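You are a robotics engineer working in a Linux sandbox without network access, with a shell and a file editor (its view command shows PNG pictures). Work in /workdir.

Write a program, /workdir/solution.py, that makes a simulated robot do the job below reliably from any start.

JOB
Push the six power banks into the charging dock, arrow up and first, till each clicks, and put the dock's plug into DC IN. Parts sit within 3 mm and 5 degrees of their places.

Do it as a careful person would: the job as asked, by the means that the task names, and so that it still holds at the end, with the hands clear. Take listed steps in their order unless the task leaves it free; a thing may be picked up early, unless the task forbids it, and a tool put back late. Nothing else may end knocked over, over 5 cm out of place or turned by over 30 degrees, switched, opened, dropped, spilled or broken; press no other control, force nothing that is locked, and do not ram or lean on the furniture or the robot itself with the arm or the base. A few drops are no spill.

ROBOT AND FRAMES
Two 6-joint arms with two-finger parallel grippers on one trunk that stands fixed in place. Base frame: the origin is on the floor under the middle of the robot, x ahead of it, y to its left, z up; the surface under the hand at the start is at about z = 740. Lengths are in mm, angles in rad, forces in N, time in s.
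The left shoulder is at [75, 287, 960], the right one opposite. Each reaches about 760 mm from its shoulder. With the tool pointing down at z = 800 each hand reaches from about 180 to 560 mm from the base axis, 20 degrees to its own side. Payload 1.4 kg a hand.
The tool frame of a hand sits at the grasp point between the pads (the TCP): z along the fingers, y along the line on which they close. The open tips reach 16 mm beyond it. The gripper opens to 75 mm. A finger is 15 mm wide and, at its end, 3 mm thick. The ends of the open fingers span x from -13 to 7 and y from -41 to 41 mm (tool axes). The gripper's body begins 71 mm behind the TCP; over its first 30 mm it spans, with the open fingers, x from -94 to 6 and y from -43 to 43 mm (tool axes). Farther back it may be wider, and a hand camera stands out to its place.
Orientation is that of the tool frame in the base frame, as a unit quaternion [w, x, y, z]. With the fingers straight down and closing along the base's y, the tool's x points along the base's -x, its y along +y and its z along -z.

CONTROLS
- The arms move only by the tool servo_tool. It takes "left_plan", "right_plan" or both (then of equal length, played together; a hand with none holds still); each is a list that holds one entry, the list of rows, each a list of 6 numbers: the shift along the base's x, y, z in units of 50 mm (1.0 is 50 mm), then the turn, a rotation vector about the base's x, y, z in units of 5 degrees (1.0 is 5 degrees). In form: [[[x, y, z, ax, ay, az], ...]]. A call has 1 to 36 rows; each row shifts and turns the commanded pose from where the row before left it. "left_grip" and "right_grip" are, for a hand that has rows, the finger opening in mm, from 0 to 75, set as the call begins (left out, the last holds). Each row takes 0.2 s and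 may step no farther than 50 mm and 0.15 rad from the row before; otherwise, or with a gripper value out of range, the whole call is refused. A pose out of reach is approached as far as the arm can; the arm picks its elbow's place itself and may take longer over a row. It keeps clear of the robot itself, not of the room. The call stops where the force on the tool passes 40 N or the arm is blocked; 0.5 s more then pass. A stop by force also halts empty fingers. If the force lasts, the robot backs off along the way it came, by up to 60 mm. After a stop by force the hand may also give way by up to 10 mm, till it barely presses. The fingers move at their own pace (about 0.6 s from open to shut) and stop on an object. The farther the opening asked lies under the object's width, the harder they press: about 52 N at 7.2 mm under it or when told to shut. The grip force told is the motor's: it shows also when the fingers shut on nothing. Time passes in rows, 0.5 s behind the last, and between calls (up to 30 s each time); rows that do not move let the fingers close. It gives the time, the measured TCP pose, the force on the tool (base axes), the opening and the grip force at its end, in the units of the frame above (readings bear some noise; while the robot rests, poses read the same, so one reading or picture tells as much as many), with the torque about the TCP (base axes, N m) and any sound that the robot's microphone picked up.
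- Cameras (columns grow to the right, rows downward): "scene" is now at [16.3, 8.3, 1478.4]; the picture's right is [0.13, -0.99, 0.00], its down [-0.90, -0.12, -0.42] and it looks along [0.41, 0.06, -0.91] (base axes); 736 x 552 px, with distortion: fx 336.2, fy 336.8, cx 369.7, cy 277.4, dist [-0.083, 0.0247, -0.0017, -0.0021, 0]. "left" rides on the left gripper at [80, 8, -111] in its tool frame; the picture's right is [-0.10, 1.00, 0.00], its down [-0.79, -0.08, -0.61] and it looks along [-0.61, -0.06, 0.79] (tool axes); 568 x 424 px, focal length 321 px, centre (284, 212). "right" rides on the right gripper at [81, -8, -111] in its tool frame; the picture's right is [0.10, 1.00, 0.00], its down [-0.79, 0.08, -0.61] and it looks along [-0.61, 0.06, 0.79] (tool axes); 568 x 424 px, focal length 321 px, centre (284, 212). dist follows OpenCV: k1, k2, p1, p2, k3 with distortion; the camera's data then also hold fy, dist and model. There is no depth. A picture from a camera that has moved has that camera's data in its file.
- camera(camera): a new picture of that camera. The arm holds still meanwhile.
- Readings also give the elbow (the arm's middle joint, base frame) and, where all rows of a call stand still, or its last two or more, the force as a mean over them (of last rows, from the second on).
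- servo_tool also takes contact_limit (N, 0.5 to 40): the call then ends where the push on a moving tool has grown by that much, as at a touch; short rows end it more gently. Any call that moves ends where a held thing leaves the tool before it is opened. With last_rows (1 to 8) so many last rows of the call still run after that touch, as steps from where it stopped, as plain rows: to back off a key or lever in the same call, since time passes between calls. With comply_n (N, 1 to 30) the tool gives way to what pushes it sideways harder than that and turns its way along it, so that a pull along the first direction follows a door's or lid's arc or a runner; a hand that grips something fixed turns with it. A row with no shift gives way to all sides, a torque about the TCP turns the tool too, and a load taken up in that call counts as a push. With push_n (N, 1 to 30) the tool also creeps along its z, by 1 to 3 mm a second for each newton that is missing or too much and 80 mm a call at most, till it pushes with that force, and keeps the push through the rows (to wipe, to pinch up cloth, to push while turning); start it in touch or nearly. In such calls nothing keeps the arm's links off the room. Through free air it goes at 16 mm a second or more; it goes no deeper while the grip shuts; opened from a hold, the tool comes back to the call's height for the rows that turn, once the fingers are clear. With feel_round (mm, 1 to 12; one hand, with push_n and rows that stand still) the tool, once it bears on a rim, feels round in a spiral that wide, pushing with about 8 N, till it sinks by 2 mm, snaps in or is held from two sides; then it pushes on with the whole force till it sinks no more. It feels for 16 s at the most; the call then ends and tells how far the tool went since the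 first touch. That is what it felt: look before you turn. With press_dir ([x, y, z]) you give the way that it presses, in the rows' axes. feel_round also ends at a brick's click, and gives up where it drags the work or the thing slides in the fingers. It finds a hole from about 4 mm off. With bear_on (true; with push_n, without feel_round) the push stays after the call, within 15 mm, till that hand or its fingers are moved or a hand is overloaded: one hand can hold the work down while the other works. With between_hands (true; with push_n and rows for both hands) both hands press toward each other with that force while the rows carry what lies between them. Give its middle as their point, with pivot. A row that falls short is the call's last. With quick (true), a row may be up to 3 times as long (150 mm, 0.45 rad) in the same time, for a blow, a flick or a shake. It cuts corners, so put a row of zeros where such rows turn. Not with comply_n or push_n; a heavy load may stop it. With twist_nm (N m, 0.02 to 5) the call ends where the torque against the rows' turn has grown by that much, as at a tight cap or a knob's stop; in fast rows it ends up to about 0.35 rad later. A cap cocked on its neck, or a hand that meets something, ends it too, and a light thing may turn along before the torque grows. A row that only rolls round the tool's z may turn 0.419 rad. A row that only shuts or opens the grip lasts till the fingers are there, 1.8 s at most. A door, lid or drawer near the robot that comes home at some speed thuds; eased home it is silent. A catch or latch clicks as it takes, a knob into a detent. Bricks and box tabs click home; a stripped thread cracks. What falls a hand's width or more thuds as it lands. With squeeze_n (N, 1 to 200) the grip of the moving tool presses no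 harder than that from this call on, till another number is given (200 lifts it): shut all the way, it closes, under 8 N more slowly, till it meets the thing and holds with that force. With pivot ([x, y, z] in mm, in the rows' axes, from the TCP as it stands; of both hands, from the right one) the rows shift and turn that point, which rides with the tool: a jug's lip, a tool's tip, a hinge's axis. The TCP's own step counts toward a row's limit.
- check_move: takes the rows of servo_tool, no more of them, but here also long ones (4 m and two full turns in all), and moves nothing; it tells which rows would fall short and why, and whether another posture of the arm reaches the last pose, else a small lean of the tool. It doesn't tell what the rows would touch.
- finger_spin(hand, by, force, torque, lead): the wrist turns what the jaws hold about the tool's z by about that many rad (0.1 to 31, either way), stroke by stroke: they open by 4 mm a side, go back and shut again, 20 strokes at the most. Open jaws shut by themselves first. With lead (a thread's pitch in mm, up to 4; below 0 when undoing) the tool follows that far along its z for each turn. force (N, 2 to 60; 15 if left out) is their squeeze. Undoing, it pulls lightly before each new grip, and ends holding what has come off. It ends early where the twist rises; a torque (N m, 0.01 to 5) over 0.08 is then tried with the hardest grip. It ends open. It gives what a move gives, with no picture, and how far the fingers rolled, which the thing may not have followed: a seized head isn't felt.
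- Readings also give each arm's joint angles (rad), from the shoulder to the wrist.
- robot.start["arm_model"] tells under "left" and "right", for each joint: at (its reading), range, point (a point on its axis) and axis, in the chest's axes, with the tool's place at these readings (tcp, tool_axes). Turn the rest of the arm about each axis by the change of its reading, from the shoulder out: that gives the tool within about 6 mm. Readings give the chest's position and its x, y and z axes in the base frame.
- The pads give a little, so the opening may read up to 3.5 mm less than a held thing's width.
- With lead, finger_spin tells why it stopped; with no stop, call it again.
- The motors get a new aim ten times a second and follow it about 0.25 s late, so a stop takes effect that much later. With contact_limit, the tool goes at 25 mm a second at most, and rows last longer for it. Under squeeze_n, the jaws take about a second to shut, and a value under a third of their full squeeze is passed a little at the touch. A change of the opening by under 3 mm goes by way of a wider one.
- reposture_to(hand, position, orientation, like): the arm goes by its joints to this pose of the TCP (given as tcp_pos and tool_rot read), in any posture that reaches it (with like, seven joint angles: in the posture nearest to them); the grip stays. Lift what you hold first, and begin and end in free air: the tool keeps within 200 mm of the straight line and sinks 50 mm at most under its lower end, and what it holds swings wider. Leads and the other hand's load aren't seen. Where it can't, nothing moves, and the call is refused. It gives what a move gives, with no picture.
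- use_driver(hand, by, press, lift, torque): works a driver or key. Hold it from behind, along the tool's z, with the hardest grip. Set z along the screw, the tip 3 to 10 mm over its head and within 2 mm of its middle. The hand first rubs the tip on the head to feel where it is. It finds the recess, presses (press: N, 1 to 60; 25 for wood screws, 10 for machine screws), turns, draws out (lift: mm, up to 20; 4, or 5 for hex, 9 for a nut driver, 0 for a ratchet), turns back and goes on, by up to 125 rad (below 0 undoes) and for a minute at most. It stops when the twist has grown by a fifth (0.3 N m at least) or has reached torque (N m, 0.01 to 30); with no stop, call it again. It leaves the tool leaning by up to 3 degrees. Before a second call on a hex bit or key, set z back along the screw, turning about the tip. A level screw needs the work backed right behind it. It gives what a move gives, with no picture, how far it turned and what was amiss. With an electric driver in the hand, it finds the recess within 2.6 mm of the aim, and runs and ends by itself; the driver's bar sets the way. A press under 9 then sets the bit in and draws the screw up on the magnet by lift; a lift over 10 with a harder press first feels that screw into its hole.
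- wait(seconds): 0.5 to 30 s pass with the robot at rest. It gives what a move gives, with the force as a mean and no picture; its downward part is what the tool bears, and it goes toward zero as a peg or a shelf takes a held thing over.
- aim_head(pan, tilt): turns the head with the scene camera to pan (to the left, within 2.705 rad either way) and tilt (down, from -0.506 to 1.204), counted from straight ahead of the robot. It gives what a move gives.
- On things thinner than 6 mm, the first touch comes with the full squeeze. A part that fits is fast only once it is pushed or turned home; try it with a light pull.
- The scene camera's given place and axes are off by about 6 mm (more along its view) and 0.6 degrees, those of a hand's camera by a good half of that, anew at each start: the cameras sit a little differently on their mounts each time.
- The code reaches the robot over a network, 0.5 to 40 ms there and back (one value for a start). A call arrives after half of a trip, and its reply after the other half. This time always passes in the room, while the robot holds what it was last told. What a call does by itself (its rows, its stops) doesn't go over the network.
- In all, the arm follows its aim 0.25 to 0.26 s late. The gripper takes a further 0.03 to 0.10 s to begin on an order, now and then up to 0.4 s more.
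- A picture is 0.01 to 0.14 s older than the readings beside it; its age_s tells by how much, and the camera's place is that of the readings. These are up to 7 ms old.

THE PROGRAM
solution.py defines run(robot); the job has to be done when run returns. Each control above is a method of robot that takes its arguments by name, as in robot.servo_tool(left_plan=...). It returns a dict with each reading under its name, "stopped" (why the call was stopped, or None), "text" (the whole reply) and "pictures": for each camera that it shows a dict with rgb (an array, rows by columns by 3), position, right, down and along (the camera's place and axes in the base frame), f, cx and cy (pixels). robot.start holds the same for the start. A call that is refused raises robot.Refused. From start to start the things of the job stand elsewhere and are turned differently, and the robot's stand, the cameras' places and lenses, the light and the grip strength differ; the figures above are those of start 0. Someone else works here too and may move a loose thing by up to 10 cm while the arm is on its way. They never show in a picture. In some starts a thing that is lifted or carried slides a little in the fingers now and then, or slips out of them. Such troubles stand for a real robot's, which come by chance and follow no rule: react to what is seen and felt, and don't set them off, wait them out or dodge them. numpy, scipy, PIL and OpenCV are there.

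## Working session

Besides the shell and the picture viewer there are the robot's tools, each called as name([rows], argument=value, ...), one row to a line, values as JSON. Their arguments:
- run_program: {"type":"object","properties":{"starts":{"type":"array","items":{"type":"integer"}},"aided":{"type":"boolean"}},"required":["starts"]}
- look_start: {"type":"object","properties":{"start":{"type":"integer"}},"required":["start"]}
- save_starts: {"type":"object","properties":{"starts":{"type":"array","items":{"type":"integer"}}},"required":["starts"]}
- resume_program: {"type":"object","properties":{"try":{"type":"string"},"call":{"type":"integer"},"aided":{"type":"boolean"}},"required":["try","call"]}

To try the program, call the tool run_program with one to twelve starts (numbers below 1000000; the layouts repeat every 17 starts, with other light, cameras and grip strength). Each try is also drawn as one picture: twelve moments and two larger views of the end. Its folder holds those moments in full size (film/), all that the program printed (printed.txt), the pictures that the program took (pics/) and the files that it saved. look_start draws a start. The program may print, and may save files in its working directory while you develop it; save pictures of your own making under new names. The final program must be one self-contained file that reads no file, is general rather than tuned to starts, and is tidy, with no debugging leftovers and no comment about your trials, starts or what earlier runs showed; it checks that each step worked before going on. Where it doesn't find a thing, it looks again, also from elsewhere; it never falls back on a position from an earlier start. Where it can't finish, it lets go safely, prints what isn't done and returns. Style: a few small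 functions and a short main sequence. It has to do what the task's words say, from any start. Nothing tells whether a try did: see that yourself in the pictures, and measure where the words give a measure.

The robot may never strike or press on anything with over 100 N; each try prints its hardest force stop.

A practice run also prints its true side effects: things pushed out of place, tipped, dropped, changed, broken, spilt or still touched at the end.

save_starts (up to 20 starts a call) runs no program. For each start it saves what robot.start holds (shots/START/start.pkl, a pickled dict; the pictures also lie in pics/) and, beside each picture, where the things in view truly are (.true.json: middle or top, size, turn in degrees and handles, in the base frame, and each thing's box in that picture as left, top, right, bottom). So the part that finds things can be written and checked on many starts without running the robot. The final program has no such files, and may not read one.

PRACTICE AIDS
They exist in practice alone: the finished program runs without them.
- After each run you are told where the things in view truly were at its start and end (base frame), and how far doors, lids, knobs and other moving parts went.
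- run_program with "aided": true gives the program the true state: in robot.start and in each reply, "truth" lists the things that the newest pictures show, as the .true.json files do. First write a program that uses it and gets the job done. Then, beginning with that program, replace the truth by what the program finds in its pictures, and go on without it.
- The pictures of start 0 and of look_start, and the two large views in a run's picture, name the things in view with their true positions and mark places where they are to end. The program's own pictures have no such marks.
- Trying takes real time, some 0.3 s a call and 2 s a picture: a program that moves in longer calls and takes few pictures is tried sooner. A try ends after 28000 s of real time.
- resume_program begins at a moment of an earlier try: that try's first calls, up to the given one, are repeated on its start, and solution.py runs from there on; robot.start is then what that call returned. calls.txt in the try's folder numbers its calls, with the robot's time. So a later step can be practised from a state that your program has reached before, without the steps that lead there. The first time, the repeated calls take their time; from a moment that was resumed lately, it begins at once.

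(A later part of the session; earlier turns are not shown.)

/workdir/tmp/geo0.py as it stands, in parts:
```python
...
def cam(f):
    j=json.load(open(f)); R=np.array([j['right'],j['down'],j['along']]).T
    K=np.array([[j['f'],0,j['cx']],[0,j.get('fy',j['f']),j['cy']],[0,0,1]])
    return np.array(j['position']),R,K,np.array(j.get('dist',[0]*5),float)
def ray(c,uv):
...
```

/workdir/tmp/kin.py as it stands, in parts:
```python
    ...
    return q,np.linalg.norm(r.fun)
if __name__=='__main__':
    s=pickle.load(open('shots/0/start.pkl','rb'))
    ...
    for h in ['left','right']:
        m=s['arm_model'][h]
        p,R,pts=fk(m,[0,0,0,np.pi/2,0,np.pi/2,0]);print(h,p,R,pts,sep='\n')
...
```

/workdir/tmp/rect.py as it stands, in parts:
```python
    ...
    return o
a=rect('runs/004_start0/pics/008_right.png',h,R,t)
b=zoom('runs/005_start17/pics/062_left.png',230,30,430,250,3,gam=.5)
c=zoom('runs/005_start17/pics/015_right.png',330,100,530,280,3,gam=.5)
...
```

View /workdir/tmp/a.png

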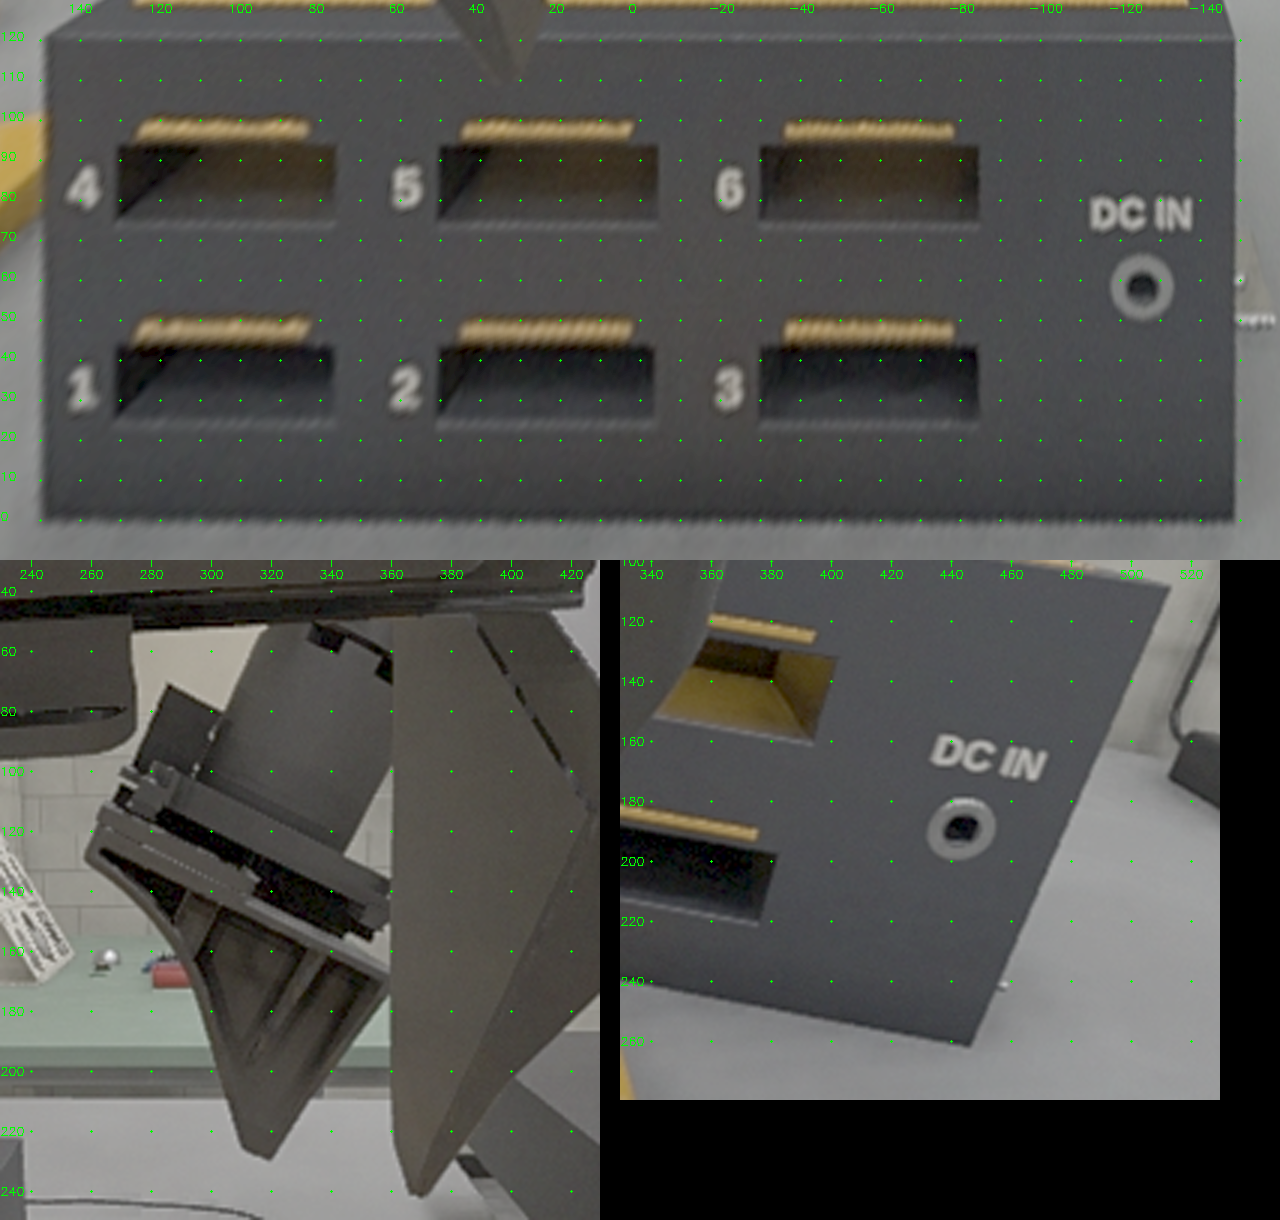

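```bash
cd /workdir; cat > tmp/p1.py <<'E'
import cv2, numpy as np
from scipy.optimize import least_squares
from scipy.spatial.transform import Rotation
from scipy.ndimage import map_coordinates
np.set_printoptions(precision=2,suppress=True,linewidth=170)
TABLE=740.
DOCK=np.array([102.,296.,118.])
SLOTS=[np.array([0.,y,z]) for z in (34.,84.) for y in (103.,23.,-57.)]
JACK=np.array([0.,-125.,59.])
LABEL=np.array([[9,139,118.3],[93,139,118.3],[93,-139,118.3],[9,-139,118.3]])
def frame(pos=(0,0,0),turn=(0,0,0)):
    T=np.eye(4);T[:3,:3]=Rotation.from_rotvec(turn).as_matrix();T[:3,3]=pos;return T
def nudge(x): return frame(x[:3],np.radians(x[3:6]))
def twist(T): return np.r_[T[:3,3],np.degrees(Rotation.from_matrix(T[:3,:3]).as_rotvec())]
def put(T,p): return np.asarray(p,float)@T[:3,:3].T+T[:3,3]
inv=np.linalg.inv
class View:
    def __init__(s,pic):
        s.rgb=pic['rgb'].astype(np.float32)
        s.pose=np.eye(4);s.pose[:3]=np.c_[pic['right'],pic['down'],pic['along'],pic['position']]
        u,_,vt=np.linalg.svd(s.pose[:3,:3]);s.pose[:3,:3]=u@vt
        s.K=np.array([[pic['f'],0,pic['cx']],[0,pic.get('fy',pic['f']),pic['cy']],[0,0,1]])
        s.dist=np.array(pic.get('dist',np.zeros(5)),float)
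        s.grey=s.rgb.mean(2)
        mid=s.rgb[(s.grey>np.percentile(s.grey,50))&(np.ptp(s.rgb,axis=2)<.35*s.grey)]
        tone=np.median(mid,0); s.level=tone.mean()
        r,g,b=cv2.split(s.rgb/tone.astype(np.float32))
        s.chroma=r-b
        s.orange=(r-b)/(r+b+.25)
    def project(s,p):
        p=np.asarray(p,float)
        if s.dist.any(): return cv2.projectPoints(p.reshape(-1,3),np.zeros(3),np.zeros(3),s.K,s.dist)[0].reshape(p.shape[:-1]+(2,))
        return p[...,:2]/np.maximum(p[...,2:],1)*np.diag(s.K)[:2]+s.K[:2,2]
    def rays(s,uv):
        n=cv2.undistortPoints(np.array(uv,float).reshape(-1,1,2),s.K,s.dist).reshape(-1,2)
        return np.c_[n,np.ones(len(n))]
    def sample(s,img,uv,out=0):
        return map_coordinates(img,[uv[...,1],uv[...,0]],order=1,cval=out)
def on_level(v,pose,uv,z):
    d=v.rays(uv)@pose[:3,:3].T;return pose[:3,3]+d*(z-pose[2,3])/d[:,2:]
def orange_patches(v,z):
    m=(v.orange>.3).astype(np.uint8)
    out=[]
    for c in cv2.findContours(m,cv2.RETR_EXTERNAL,cv2.CHAIN_APPROX_NONE)[0]:
        if len(c)<30: continue
        p=on_level(v,v.pose,c,z)[:,:2].astype(np.float32)
        (x,y),(a,b),ang=cv2.minAreaRect(p)
        if a<b:a,b,ang=b,a,ang+90
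        out.append((x,y,a,b,ang,cv2.contourArea(p)/(a*b+1e-6)))
    return out
def scene_dock(v):
    for x,y,a,b,ang,fill in orange_patches(v,TABLE+118):
        if abs(a-278)<20 and abs(b-84)<15 and fill>.8:
            yaw=np.radians(ang-90)
            if np.cos(yaw)*x+np.sin(yaw)*y<0: yaw+=np.pi
            return frame((x,y,TABLE),(0,0,yaw))@frame((-51,0,0))
S=2
def marks():
    out=[]
    g=np.arange(-14,15)/S
    Y,Z=np.meshgrid(g,g)
    soft=lambda d:1/(1+np.exp(np.clip(d/.45,-30,30)))
    blob=np.exp(-(Y/3.2)**4-(Z/4.6)**4)
    for s in SLOTS:
        out.append((s+[0,33.5,0],blob[:,2:-2]))
        for side in (1,-1):
            out.append((s+[-.8,side*21,13.3],(soft(np.abs(Z)-1.4)*soft(-side*Y))[4:-4]))
    g=np.arange(-20,21)/S;r=np.hypot(*np.meshgrid(g,g))
    out.append((JACK+[-.8,0,0],soft(r-7.5)-1.5*soft(r-3.5)))
    return [(p,t.astype(np.float32)) for p,t in out]
MARKS=marks()
def match_marks(v,T,reach,pts=None):
    found=[]
    for i,(p,t) in enumerate(MARKS):
        if pts is not None: p=pts[i]
        n=int(reach*S);h,w=np.array(t.shape)//2+n
        Y,Z=np.meshgrid(-np.arange(-w,w+1)/S,-np.arange(-h,h+1)/S)
        uv=v.project(put(T,p+np.stack([0*Y,Y,Z],-1)))
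        patch=v.sample(v.grey,uv).astype(np.float32)
        if i%3==0 and i<18: patch=cv2.GaussianBlur(patch,(0,0),2.)
        sc=cv2.matchTemplate(patch,t,cv2.TM_CCOEFF_NORMED)
        j,k=np.unravel_index(sc.argmax(),sc.shape)
        if not(0<j<2*n and 0<k<2*n): continue
        peak=lambda a,b,c:.5*(a-c)/(a-2*b+c-1e-9)
        q=p-np.array([0,k-n+peak(*sc[j,k-1:k+2]),j-n+peak(*sc[j-1:j+2,k])])/S
        sub=patch[j:j+t.shape[0],k:k+t.shape[1]]
        if sc[j,k]>.75 and sub.min()>0 and sub.std()>.04*v.level: found.append((i,v.project(put(T,q)),sc[j,k],sub.std()/v.level))
    return found
def coarse(v,T):
    top=np.array([(x,y,118) for x in np.linspace(14,88,7) for y in np.linspace(-134,134,24)])
    rim=np.array([(x,y,118) for x in (4,98) for y in np.linspace(-144,144,30)]+[(x,y,118) for y in (-144,144) for x in np.linspace(4,98,15)])
    face=np.array([(0,y,z) for y in np.linspace(-143,143,24) for z in (5,18,59,110)])
    strips=np.array([s+[-1,y,13.3] for s in SLOTS for y in np.linspace(-18,18,12)])
    foot=np.array([(-8,y,0) for y in np.linspace(-143,143,30)])
    o=cv2.GaussianBlur(np.clip(v.orange/.35,0,1),(0,0),2);d=cv2.GaussianBlur(np.clip(1.8-2*v.grey/v.level,0,1),(0,0),2)
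    def score(Ts):
        f=lambda img,P:v.sample(img,v.project(np.einsum('nij,pj->npi',Ts[:,:3,:3],P)+Ts[:,None,:3,3])).mean(1)
        return f(o,top)+f(d,rim)*.7+f(d,face)+f(o,strips)-.5*f(d,foot)
    a=np.arange(-10,10.1,1.);G=np.array([(0,0,0,x,y,z) for x in a for y in a for z in range(-6,7,3)])
    Ts=np.array([nudge(g) for g in G])@T;sc=score(Ts);T=Ts[sc.argmax()]
    rng=np.random.default_rng(0);c=frame((30,0,80))
    for s in (4,3,2,2,1.5,1,1,.5):
        Ts=T@c@np.array([nudge(g) for g in np.r_[np.zeros((1,6)),rng.normal(size=(150,6))*s*[1,1,1,.4,.4,.4]]])@inv(c);sc=score(Ts);T=Ts[sc.argmax()]
    return T,sc.max()
def fit_marks(v,T,pts=None,reaches=(7,4,3)):
    P=np.array([p for p,_ in MARKS]) if pts is None else pts
    T0=T;c=frame((0,0,60))
    for reach in reaches:
        f=match_marks(v,T,reach,P)
        if len(f)<4: return None,f,None
        idx=[a[0] for a in f];uv=np.array([a[1] for a in f])
        res=lambda x:np.r_[(v.project(put(T0@c@nudge(x)@inv(c),P[idx]))-uv).ravel()/.4,x/[15,15,15,6,6,6]]
        r=least_squares(res,twist(inv(c)@inv(T0)@T@c),loss='cauchy');T=T0@c@nudge(r.x)@inv(c)
    return T,f,r.fun[:-6].reshape(-1,2)*.4
E
cat > tmp/t1.py <<'E'
import sys,pickle,time
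sys.path.insert(0,'tmp')
from p1 import *
out=[];ims=[]
for run in ['004_start0','005_start0','005_start17']:
    L=pickle.load(open(f'runs/{run}/log.pkl','rb'));D=None
    for n,k,r in L:
        if 'time' in r: last=r
        if n!='camera':continue
        c=k['camera'];v=View(r['pictures'][c])
        if c=='scene':
            d=scene_dock(v)
            if d is not None: D=d;print('scene',twist(D))
            continue
        T0=inv(v.pose)@D
        T,sc=coarse(v,T0)
        T2,f,res=fit_marks(v,T)
        im=(255*(v.rgb[:,:,::-1]/255)**.6).astype(np.uint8).copy()
        for p,_ in MARKS: cv2.circle(im,tuple(v.project(put(T,p)).round().astype(int).clip(-999,999)),2,(255,0,0),1)
        for a in f: cv2.circle(im,tuple(a[1].round().astype(int)),2,(0,255,0),-1)
        ims.append(im[::-1,::-1])
        if T2 is None: print(len(ims)-1,c,'fail',round(sc,2));continue
        print(len(ims)-1,c,round(sc,2),len(f),np.sqrt((res**2).mean()).round(2),np.median(np.abs(res)).round(2),twist(inv(v.pose)@D@inv(T2)))
        out.append(dict(run=run,hand=c,pic=r['pictures'][c],last=last,T=T2,f=f,D=D,res=res))
pickle.dump(out,open('tmp/fits.pkl','wb'));pickle.dump(ims,open('tmp/ims.pkl','wb'))
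E
time python3 tmp/t1.py
```

```text
scene [413.35 -51.95 740.     0.     0.     0.03]
scene [406.3  -50.77 740.     0.     0.     0.03]
0 right 2.94 19 0.88 0.51 [-17.28   6.35   3.95   4.79   1.17  -4.02]
1 right fail 0.96
2 right 2.72 16 1.26 0.86 [-18.33   4.53   6.41   4.82   0.49  -4.51]
3 right 2.24 10 1.85 1.61 [-12.69  -8.77  -1.99   1.43  -1.61  -5.42]
4 right 2.29 11 1.63 1.01 [-16.    -2.46  -2.18   2.96   0.73  -3.7 ]
5 right 2.33 10 1.47 0.76 [-15.33  -1.92  -1.88   2.83   0.7   -3.47]
6 right fail 1.27
7 right fail 1.25
8 right fail 0.86
9 right fail 1.94
scene [406.87 -50.59 740.     0.     0.    -0.1 ]
10 right 2.48 15 0.62 0.57 [-18.33  -1.23   0.13   3.28   3.63  -0.54]
11 right 2.83 18 0.82 0.42 [-13.11   9.53   4.76   4.    -0.82  -4.6 ]
12 right 2.5 17 1.05 0.7 [-22.74  -3.07   9.2    2.36   0.9   -6.  ]
13 right 2.22 12 1.09 0.93 [-22.18 -13.93  10.3   -0.34   0.08  -5.99]
14 right fail 2.13
15 right 2.14 7 1.52 0.8 [-28.96 -17.13   6.97  -0.69   2.23  -5.75]
16 right fail 1.96
17 right fail 1.91
18 right 2.61 16 1.46 1.29 [-6.47  7.28 11.83  1.94 -1.85 -5.6 ]
19 right 2.03 5 0.55 0.49 [-14.17  -5.38  -1.74   1.57   3.61   0.43]
20 left 2.62 12 0.99 0.69 [22.49  3.79  0.05  2.82 -1.07 -2.27]
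21 left 2.8 18 0.82 0.41 [-0.68  9.01 -6.25  0.96  3.79  0.56]
22 left 2.43 18 0.92 0.71 [ 4.67  2.1  -3.12  0.17  2.61  0.98]
23 left 2.18 13 1.46 0.98 [ -2.71 -18.22  -2.61  -4.57   4.02   0.86]
24 left 1.97 12 1.07 0.72 [ 6.94  2.98 -2.13  0.5   2.3   1.21]
25 left 2.22 11 1.38 0.96 [-3.33  4.12  2.97  0.57  4.65  0.58]
26 left 2.06 11 0.96 0.79 [-3.56  2.4   1.53 -1.16  3.47  0.49]
27 left 1.91 9 1.36 1.15 [ 5.02  0.43 -6.92  1.12  2.62  0.35]
28 left 2.47 14 1.09 0.6 [11.68  7.55 -8.23  2.21  1.54 -0.11]
29 left fail 2.06
30 left 2.86 5 0.66 0.43 [  3.88   0.84 -13.87   2.16   0.48  -4.34]
31 left 2.54 6 0.95 0.47 [  3.29  -6.62 -20.98   0.92   0.26  -3.76]
scene [402.15 -49.89 740.     0.     0.    -0.07]
32 right 2.52 15 0.6 0.49 [-16.47  -0.18 -12.77   4.2    4.13  -0.74]
33 right 2.89 18 0.82 0.49 [-18.68   4.56 -10.8    3.96   0.46  -5.22]
34 right 2.53 17 0.75 0.63 [-19.68  -0.3   -6.98   3.72   0.62  -6.04]
35 right 2.22 11 1.08 0.43 [-15.78 -14.17  -7.84   0.77  -0.29  -6.12]
36 right 2.11 7 1.93 1.49 [  5.47 -31.04   6.47  -3.71  -5.96  -6.25]
37 right 2.06 7 1.81 1.4 [-40.88   2.81   4.92   4.69   6.54  -5.96]
38 right 1.96 8 1.24 0.63 [-23.57  -7.06 -13.84   3.45   2.43  -4.27]
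39 right 2.17 12 1.39 1.09 [-26.04  -7.57  -2.55   0.19   1.6   -6.81]
40 right 2.64 16 0.77 0.38 [-10.67   2.85  -5.38   1.96  -1.1   -5.96]
41 right 2.06 6 0.83 0.82 [-11.31  -1.6  -13.58   2.81   4.17   0.79]
42 left 2.63 10 0.79 0.67 [17.99  0.72 -2.39  3.34 -0.59 -1.79]
43 left 2.83 18 0.79 0.44 [ 0.86  1.59 -4.99  1.01  3.56  0.8 ]
44 left 2.5 16 1.1 0.85 [ 0.04  0.21 -2.24  1.08  3.49  0.98]
45 left 2.27 11 1.19 0.91 [  2.78 -17.24  -2.74  -2.94   3.1    1.16]
46 left 2.06 8 1.43 1.1 [ 21.87 -12.98   2.39  -2.    -0.98   1.62]
47 left 2.16 7 2.24 1.46 [-25.88 -19.46  12.98  -3.82   9.73   0.77]
48 left 2.14 4 0.76 0.47 [ -9.2  -25.86   1.1   -6.26   4.19  -0.94]
49 left 1.99 6 1.55 0.93 [ 15.84 -19.14   1.65  -2.12   0.68   1.79]
50 left 2.55 13 1.03 0.72 [10.86  1.91 -3.17  2.54  1.36 -0.07]
51 left 2.22 7 1.02 0.82 [  0.72   0.04 -11.4    3.07   0.96  -2.71]
52 left 2.88 8 1.2 0.64 [ -4.49   0.51 -11.7    2.62   0.97  -4.05]
53 left 2.54 4 1.53 0.66 [ -1.84  -7.61 -17.4    0.9    0.49  -4.46]
real	0m32.848s
user	0m30.296s
sys	0m2.549s
```

```bash
cd /workdir; cat > tmp/ba.py <<'E'
import sys,pickle
sys.path.insert(0,'tmp')
from p1 import *
F=pickle.load(open('tmp/fits.pkl','rb'))
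V=[View(f['pic']) for f in F]
P0=np.array([p for p,_ in MARKS]);P=P0.copy()
for it in range(3):
    G=[]
    for f,v in zip(F,V):
        T,ff,res=fit_marks(v,f['T'],P,(4,3))
        if T is not None and len(ff)>=8: G.append((v,T,[a[0] for a in ff],np.array([a[1] for a in ff])));f['T']=T
    def res(x):
        Q=P+x[:57].reshape(-1,3);o=[(Q-P0).ravel()*.05]
        for i,(v,T,idx,uv) in enumerate(G): o.append((v.project(put(T@nudge(x[57+6*i:63+6*i]),Q[idx]))-uv).ravel()/.3)
        return np.concatenate(o)
    r=least_squares(res,np.zeros(57+6*len(G)),loss='cauchy',max_nfev=15)
    P=P+r.x[:57].reshape(-1,3);print(len(G),np.median(np.abs(r.fun[57:]))*.3,np.percentile(np.abs(r.fun[57:]),[80,90,95,99])*.3)
print(np.c_[P,P-P0]);np.save('tmp/P.npy',P)
ims=pickle.load(open('tmp/ims.pkl','rb'))
cv2.imwrite('tmp/a.png',np.vstack([np.hstack([ims[i] for i in r]) for r in ([0,4,14],[33,36,47])]))
E
time python3 tmp/ba.py
```

```text
33 0.06804164278216263 [0.17 0.26 0.48 1.51]
38 0.06831784474982783 [0.18 0.32 0.52 1.9 ]
39 0.08952296688302397 [0.26 0.59 1.08 2.44]
[[  -1.34  136.29   33.81   -1.34   -0.21   -0.19]
 [  -1.17  122.92   48.21   -0.37   -1.08    0.91]
 [  -1.14   81.49   48.21   -0.34   -0.51    0.91]
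 [  -1.45   56.77   34.08   -1.45    0.27    0.08]
 [  -1.3    43.19   48.25   -0.5    -0.81    0.95]
 [  -1.28    1.74   48.3    -0.48   -0.26    1.  ]
 [  -1.51  -23.07   34.25   -1.51    0.43    0.25]
 [  -1.31  -36.55   48.3    -0.51   -0.55    1.  ]
 [  -1.34  -77.95   48.34   -0.54    0.05    1.04]
 [  -0.82  136.58   82.74   -0.82    0.08   -1.26]
 [  -0.68  123.33   96.94    0.12   -0.67   -0.36]
 [  -0.64   81.99   96.93    0.16   -0.01   -0.37]
 [  -0.65   57.36   82.76   -0.65    0.86   -1.24]
 [  -0.36   43.68   96.81    0.44   -0.32   -0.49]
 [  -0.67    1.97   97.08    0.13   -0.03   -0.22]
 [  -1.    -22.54   82.92   -1.      0.96   -1.08]
 [  -0.75  -36.38   97.18    0.05   -0.38   -0.12]
 [  -1.04  -77.92   97.33   -0.24    0.08    0.03]
 [  -1.51 -124.66   59.21   -0.71    0.34    0.21]]
real	0m45.800s
user	0m49.238s
sys	0m2.452s
```

View /workdir/tmp/a.png

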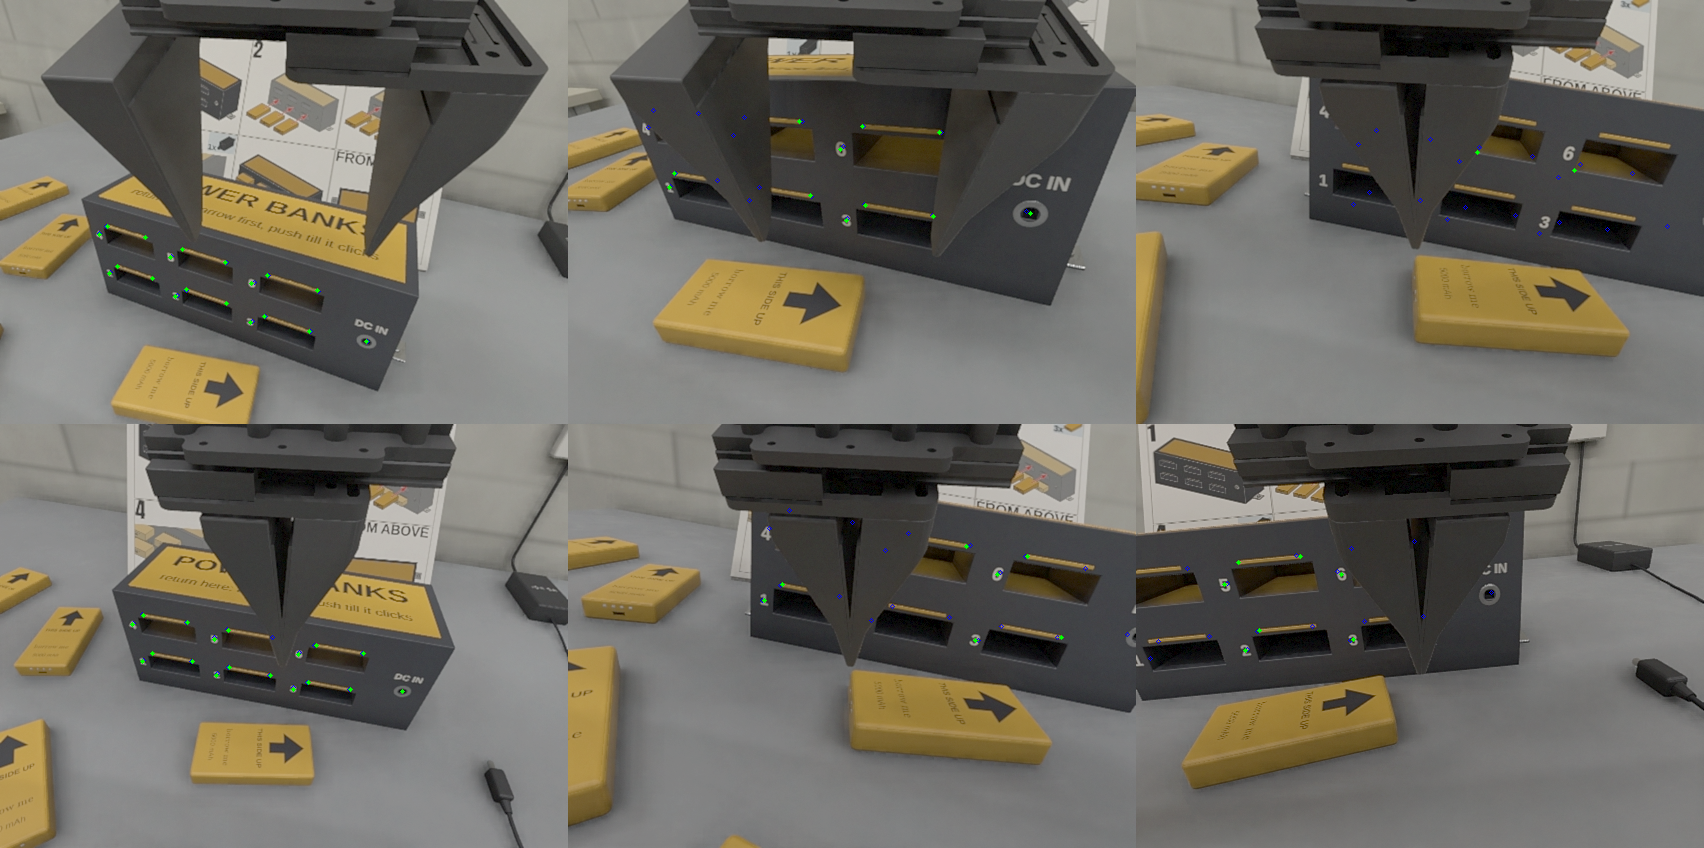

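```bash
cd /workdir; cat > tmp/t2.py <<'E'
import sys,pickle,time
sys.path.insert(0,'tmp')
from p1 import *
from kin import fk
P=np.load('tmp/P.npy')
J=[0,1,3,4,5,6]
def chain(m,q):
    T=frame((0,0,960));ax=[];pt=[]
    for i in J:
        a=np.array(m['axis'][i],float);a/=np.linalg.norm(a);p=np.array(m['point'][i],float)
        ax.append(T[:3,:3]@a);pt.append(put(T,p))
        T=T@frame(p,a*(q[i]-m['at'][i]))@frame(-p)
    return np.array(ax),np.array(pt),put(T,m['tcp'])
def bend(ax,pt,d):
    T=np.eye(4)
    for a,p,x in zip(ax,pt,d): T=T@frame(p,a*np.radians(x))@frame(-p)
    return T
def torque(ax,pt,tcp):
    ms=[(1,(pt[1]+pt[2])/2,1.4),(2,(pt[2]+pt[3])/2,1.0),(3,pt[4],.47),(4,pt[5],.4),(5,(pt[5]+tcp)/2,.6)]
    return np.array([sum(np.cross(c-pt[j],[0,0,-9.81*m])@ax[j] for k,c,m in ms if k>=j)/1000 for j in range(6)])
F=pickle.load(open('tmp/fits.pkl','rb'))
def solve(obs,D,mode):
    def poses(x):
        Dk=D@nudge([x[0],x[1],x[2],0,0,x[3]]);o=[]
        for b in obs:
            y=x[4+24*b['h']:28+24*b['h']]
            d=y[:6].copy()
            if 's' in mode: d+=y[12:18]*b['tau']
            if 'b' in mode: d+=y[18:24]*b['dir']
            if 'g' in mode: d+=y[18:24]*np.tanh(b['tau']/.1)
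            o.append(inv(bend(b['ax'],b['pt'],d)@b['v'].pose@nudge(y[6:12]))@Dk)
        return o
    sig=np.r_[6,6,.1,.7,np.tile(np.r_[[3]*6,[3]*3,[.4]*3,[.01,.3,.5,2,2,2],[.5]*6],2)]
    def res(x): return np.concatenate([x/sig]+[(b['v'].project(put(T,P[b['idx']]))-b['uv']).ravel()/.5 for b,T in zip(obs,poses(x)) if b['use']])
    r=least_squares(res,np.zeros(52),loss='soft_l1',x_scale=sig,max_nfev=25)
    return r.x,poses(r.x),r.fun[52:]*.5
if __name__=='__main__':
  ALL={}
  for run in ['005_start0','005_start17']:
    L=pickle.load(open(f'runs/{run}/log.pkl','rb'));obs=[];prev=None;last=None;M=L[0][2]['arm_model']
    good={id(None):0}
    FF=[f for f in F if f['run']==run];D=FF[0]['D']
    for n,k,r in L:
        if 'time' in r: prev,last=last,r
        if n!='camera' or k['camera']=='scene':continue
        h=k['camera'];v=View(r['pictures'][h]);q=np.array(last[h+'_joint angles']);ax,pt,tcp=chain(M[h],q)
        b=dict(v=v,h=int(h=='left'),ax=ax,pt=pt,tau=torque(ax,pt,tcp),dir=np.sign(q-prev[h+'_joint angles'])[J],use=False,q=q,last=last)
        for f in FF:
            if f['last']['time']==last['time'] and len(f['f'])>=14:
                T,ff,res=fit_marks(v,f['T'],P);b.update(use=True,idx=[a[0] for a in ff],uv=np.array([a[1] for a in ff]))
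        obs.append(b)
    obs=obs[:-2]
    x,Ts,res=solve(obs,D,'s')
    for b,T in zip(obs,Ts):
        T,ff,res=fit_marks(b['v'],T,P)
        if T is None: print('fail');b['use']=False;continue
        k=np.abs(res).max(1)<.7
        b.update(use=True,idx=np.array([a[0] for a in ff])[k],uv=np.array([a[1] for a in ff])[k],T=T)
    print([len(b['idx']) for b in obs if b['use']])
    ALL[run]=(obs,D)
    for mode in ['','s','sb','sg']:
        x,Ts,res=solve(obs,D,mode);print(run,mode,'rms px',np.sqrt((res**2).mean()).round(2),x[:4]);print(x[4:].reshape(2,24))
  pickle.dump(ALL,open('tmp/obs.pkl','wb'))
E
time python3 tmp/t2.py
```

```text
fail
fail
fail
fail
fail
fail
fail
[17, 18, 16, 0, 0, 0, 16, 18, 17, 0, 0, 2, 14]
005_start0  rms px 0.35 [-20.8  -11.94  -0.02   0.34]
[[ -1.37   0.45   1.22   3.23  -0.66  -4.79  -8.15  -4.88  -5.8   -0.96   0.01   0.07  -0.    -0.    -0.    -0.     0.     0.    -0.    -0.     0.    -0.     0.
    0.  ]
 [  1.14   0.49  -0.02   3.08   0.87   3.66  -6.9    0.88 -14.37  -1.06   0.05   0.1    0.     0.     0.     0.     0.     0.     0.     0.     0.     0.     0.
    0.  ]]
005_start0 s rms px 0.15 [-19.42  -5.91   0.    -1.52]
[[-1.39 -0.84  2.97  4.31  0.02 -2.56  2.72 -6.88 -3.08 -0.52  0.06 -0.09 -0.    0.14 -0.56  1.21 -0.54  0.    0.   -0.    0.   -0.   -0.   -0.  ]
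 [ 1.22 -0.38  0.6   2.69  1.1   1.48  1.36 -1.83 -8.32 -0.33  0.03 -0.08 -0.   -0.05 -0.05  0.86  2.98 -0.03  0.    0.    0.    0.    0.    0.  ]]
005_start0 sb rms px 0.13 [-12.18  -3.14  -0.    -0.93]
[[-1.37  1.05  0.42  3.14 -0.21 -3.19  0.43 -1.74 -2.46 -0.62 -0.03 -0.09 -0.    0.08 -0.21  1.93 -2.37  0.   -0.18  0.02  0.39  0.68 -0.25 -0.13]
 [ 0.69 -0.85  0.66  2.52  1.29  1.49  1.76  0.91 -5.58 -0.19 -0.06 -0.17  0.    0.01 -0.03  0.68  2.02 -0.02  0.22 -0.17 -0.02  0.07  0.18  0.32]]
005_start0 sg rms px 0.14 [-19.29  -5.78   0.    -1.53]
[[-1.42 -0.73  3.23  4.24  0.05 -2.58  2.96 -6.59 -3.4  -0.47  0.08 -0.08 -0.    0.13 -0.61  1.01 -0.35  0.   -0.   -0.02  0.06  0.07 -0.08  0.  ]
 [ 1.21 -0.28  0.49  2.63  1.1   1.46  1.59 -1.98 -8.31 -0.32  0.04 -0.08  0.   -0.06 -0.04  0.89  3.13 -0.03 -0.   -0.01  0.01  0.06 -0.05 -0.02]]
fail
fail
fail
fail
fail
fail
fail
fail
[18, 18, 17, 0, 2, 0, 0, 0, 16, 18, 16, 0]
005_start17  rms px 0.41 [-13.49 -11.12  -0.05  -0.13]
[[ -1.71   0.42   0.8    3.57  -0.54  -5.05  -3.63  -6.22 -16.91  -0.45  -0.07  -0.01  -0.    -0.     0.     0.     0.    -0.     0.    -0.     0.    -0.     0.
   -0.  ]
 [  0.57   0.2   -0.1    2.98   1.22   2.66  -8.25  -3.03 -10.62  -0.14   0.01   0.1    0.     0.     0.     0.     0.     0.     0.     0.     0.     0.     0.
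    0.  ]]
005_start17 s rms px 0.16 [-16.26  -1.92   0.    -1.07]
[[ -0.87  -0.5    1.59   4.2   -0.14  -2.86   5.06  -7.63 -14.82  -0.19  -0.12  -0.35  -0.     0.08  -0.27   0.97  -1.25   0.    -0.     0.    -0.    -0.     0.
   -0.  ]
 [  1.72   1.23   1.36   3.01   1.63   2.84   0.13  -2.96  -2.31  -0.1    0.01  -0.05  -0.    -0.3    0.08   0.01   1.54  -0.     0.     0.     0.     0.     0.
    0.  ]]
005_start17 sb rms px 0.15 [-9.04 -1.02 -0.   -0.82]
[[ -0.92   0.81  -1.12   3.21  -0.34  -3.08   1.97  -4.19 -12.88  -0.34  -0.18  -0.45   0.     0.07   0.06   2.41  -2.66   0.01  -0.12   0.04   0.37   0.63  -0.23
   -0.06]
 [  1.13  -0.54   1.04   2.33   1.51   2.41   0.2    0.19  -1.18  -0.06   0.03  -0.03  -0.    -0.07   0.15   0.12   0.48  -0.     0.03  -0.19   0.01   0.18   0.04
    0.05]]
005_start17 sg rms px 0.16 [-16.25  -1.89   0.    -1.07]
[[ -0.87  -0.49   1.56   4.1   -0.14  -2.85   5.07  -7.63 -14.79  -0.19  -0.12  -0.35   0.     0.08  -0.27   0.97  -1.26   0.    -0.    -0.01   0.04   0.1    0.
    0.  ]
 [  1.72   1.12   1.35   2.95   1.69   2.84   0.07  -3.01  -2.15  -0.09   0.01  -0.04  -0.    -0.3    0.08   0.05   1.07  -0.    -0.     0.03   0.03   0.06   0.18
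   -0.  ]]
real	1m3.108s
user	1m19.449s
sys	0m4.346s
```

```bash
cd /workdir; cat > tmp/t3.py <<'E'
import sys,pickle,time
sys.path.insert(0,'tmp')
from t2 import *
ALL=pickle.load(open('tmp/obs.pkl','rb'))
obs,D=ALL['005_start17']
x,Ts,res=solve(obs,D,'s')
ims=[]
for i in (3,4,13,15):
    v=obs[i]['v'];T=Ts[i]
    im=(255*(v.rgb[:,:,::-1]/255)**.6).astype(np.uint8).copy()
    for p in P: cv2.circle(im,tuple(v.project(put(T,p)).round().astype(int).clip(-999,999)),2,(255,0,0),-1)
    f=match_marks(v,T,7,P)
    for a in f: cv2.circle(im,tuple(a[1].round().astype(int)),2,(0,255,0),-1)
    ims.append(im[::-1,::-1][:300])
cv2.imwrite('tmp/a.png',np.vstack([np.hstack(ims[:2]),np.hstack(ims[2:])]))
E
python3 tmp/t3.py
```

```text
(no output)
```

View /workdir/tmp/a.png

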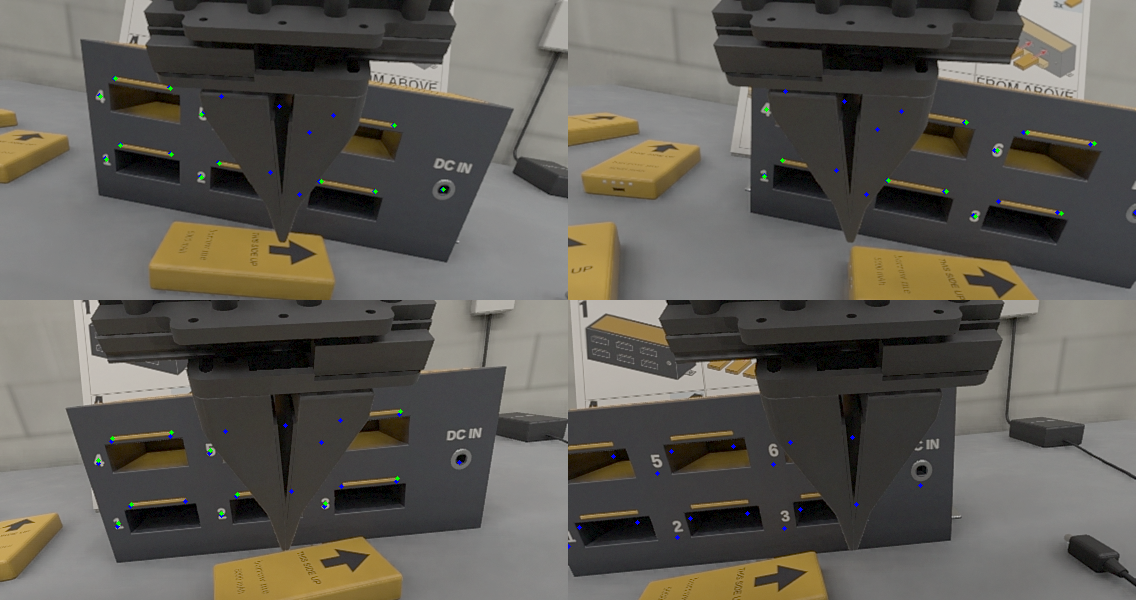

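```bash
cd /workdir; python3 - <<'E'
s=open('tmp/p1.py').read()
s=s[:s.index('def fit_marks')]+'''
def solve(errors,sigma,x=None,rounds=8,soften=(8,4,2)):
    sigma=np.asarray(sigma,float);x=np.zeros(len(sigma)) if x is None else np.array(x,float)
    for k in range(rounds):
        r=errors(x)
        J=np.array([(errors(x+d)-r)/1e-3 for d in np.diag(sigma*1e-3)]).T
        w=1/(1+(r/(2*(soften[k] if k<len(soften) else 1)))**2)
        H=J.T@(J*w[:,None])+np.eye(len(x))
        x=x-sigma*np.linalg.solve(H,J.T@(w*r)+x/sigma)
    return x,errors(x)
def fit_marks(v,T,pts=None,reaches=(7,4,3)):
    P=np.array([p for p,_ in MARKS]) if pts is None else pts
    T0=T;c=frame((0,0,60));x=None
    for reach in reaches:
        f=match_marks(v,T,reach,P)
        if len(f)<4: return None,f,None
        idx=[a[0] for a in f];uv=np.array([a[1] for a in f])
        x,r=solve(lambda x:(v.project(put(T0@c@nudge(x)@inv(c),P[idx]))-uv).ravel()/.2,[15,15,15,6,6,6],x);T=T0@c@nudge(x)@inv(c)
    return T,f,r.reshape(-1,2)*.2
'''
open('tmp/p1.py','w').write(s)
s=open('tmp/t2.py').read()
s=s.replace("from kin import fk","from p1 import solve as gn").replace("r=least_squares(res,np.zeros(52),loss='soft_l1',x_scale=sig,max_nfev=25)\n    return r.x,poses(r.x),r.fun[52:]*.5","x,r=gn(res,sig,soften=(100,30,10,3),rounds=7)\n    return x,poses(x),r*.5").replace("[x/sig]+","").replace("fit_marks(b['v'],T,P)","fit_marks(b['v'],T,P,(12,4,3))").replace("print(x[4:].reshape(2,24))","print(x[4:].reshape(2,24).round(1))")
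open('tmp/t2.py','w').write(s)
E
sed -i 's/linewidth=170/linewidth=220/' tmp/p1.py; python3 tmp/t2.py
```

```text
[17, 18, 16, 12, 10, 11, 8, 13, 16, 8, 17, 18, 17, 14, 13, 12, 11, 9, 14, 13]
005_start0  rms px 0.85 [-17.    -9.18  -0.08  -0.86]
[[ -2.    0.7   0.4   3.9  -0.6  -4.2  -2.   -4.8  -2.9  -0.8   0.    0.1   0.    0.    0.    0.    0.    0.    0.    0.    0.    0.    0.    0. ]
 [  1.    0.5  -0.    2.3   1.2   2.1  -1.3   1.7 -11.2  -0.4  -0.   -0.1   0.    0.    0.    0.    0.    0.    0.    0.    0.    0.    0.    0. ]]
005_start0 s rms px 0.67 [-20.26  -2.78  -0.03  -0.69]
[[-1.1 -0.1  0.8  3.7 -0.5 -3.3  1.  -5.3 -2.6 -0.6 -0.2 -0.2  0.   0.1 -0.1  0.8 -1.   0.   0.   0.   0.   0.   0.   0. ]
 [ 1.6 -2.8  2.8  2.6  1.8  2.7  1.4 -2.8 -6.8 -0.1 -0.  -0.3  0.   0.2 -0.3  0.9  2.4  0.1  0.   0.   0.   0.   0.   0. ]]
005_start0 sb rms px 0.55 [-23.66  -1.26  -0.03  -0.4 ]
[[-0.5 -0.9  1.   3.6 -0.5 -3.1  0.8 -4.5 -2.5 -0.4 -0.2 -0.2  0.   0.1 -0.1  1.  -1.4  0.1  0.1 -0.   0.1  0.1  0.   0.2]
 [ 1.8 -3.4  2.4  2.9  1.8  3.2  1.5 -4.1 -8.1 -0.2  0.  -0.2  0.   0.2 -0.2  0.4  1.5 -0.2  0.1 -0.   0.1 -0.   0.2  0.1]]
005_start0 sg rms px 0.66 [-19.93  -2.75  -0.03  -0.73]
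[[-1.1 -0.1  0.9  3.8 -0.5 -3.4  1.4 -5.  -2.9 -0.5 -0.2 -0.2  0.   0.1 -0.1  0.6 -0.   0.1  0.  -0.   0.  -0.2 -0.2  0. ]
 [ 1.5 -2.7  2.7  2.6  1.8  2.6  1.5 -2.9 -6.9 -0.1  0.  -0.3  0.   0.2 -0.3  0.9  3.   0.   0.  -0.1  0.1 -0.  -0.2  0. ]]
fail
fail
[18, 18, 17, 12, 10, 10, 8, 10, 16, 10, 18, 15, 11, 10, 9, 10, 9, 16]
005_start17  rms px 0.9 [-11.2   -5.49  -0.04  -0.49]
[[ -1.6   1.    0.2   3.8  -0.4  -4.3   0.5  -4.6 -14.2  -0.4   0.   -0.1   0.    0.    0.    0.    0.    0.    0.    0.    0.    0.    0.    0. ]
 [  0.8   0.7   0.    2.4   1.4   2.6  -0.7   0.3  -7.6  -0.   -0.1   0.    0.    0.    0.    0.    0.    0.    0.    0.    0.    0.    0.    0. ]]
005_start17 s rms px 0.6 [-13.74   4.82  -0.03   0.2 ]
[[ -0.4   0.4  -0.5   3.8  -0.5  -3.7   3.2  -5.7 -11.2  -0.2  -0.1  -0.4   0.    0.   -0.    1.4  -0.2   0.1   0.    0.    0.    0.    0.    0. ]
 [  0.9  -3.5   4.1   2.9   1.8   3.3   1.5  -4.8  -2.9   0.2   0.1  -0.    0.    0.2  -0.5   0.7   2.    0.3   0.    0.    0.    0.    0.    0. ]]
005_start17 sb rms px 0.45 [-16.08   8.63  -0.01   0.72]
[[  0.5   0.3  -0.7   3.8  -0.4  -3.5   2.8  -6.3 -10.4  -0.3  -0.2  -0.3   0.    0.1  -0.    1.6  -1.4  -0.   -0.1   0.    0.1   0.1  -0.2  -0.1]
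 [  0.8  -4.4   2.8   3.7   1.9   3.8   1.2  -6.5  -3.6  -0.2  -0.2  -0.3   0.    0.3  -0.2   0.7   1.9   0.1   0.3   0.    0.1  -0.    0.3   0.5]]
005_start17 sg rms px 0.58 [-13.78   4.81  -0.03   0.22]
[[ -0.4   0.4  -0.5   3.5  -0.5  -3.7   3.2  -5.7 -11.2  -0.2  -0.2  -0.4   0.    0.   -0.    1.3   0.    0.2   0.    0.   -0.    0.3  -0.    0.1]
 [  1.   -3.4   3.9   2.8   1.7   3.2   1.9  -5.6  -2.9   0.2   0.2   0.    0.    0.2  -0.5   0.8   4.2   0.1   0.   -0.1   0.1   0.   -0.6   0.1]]
```

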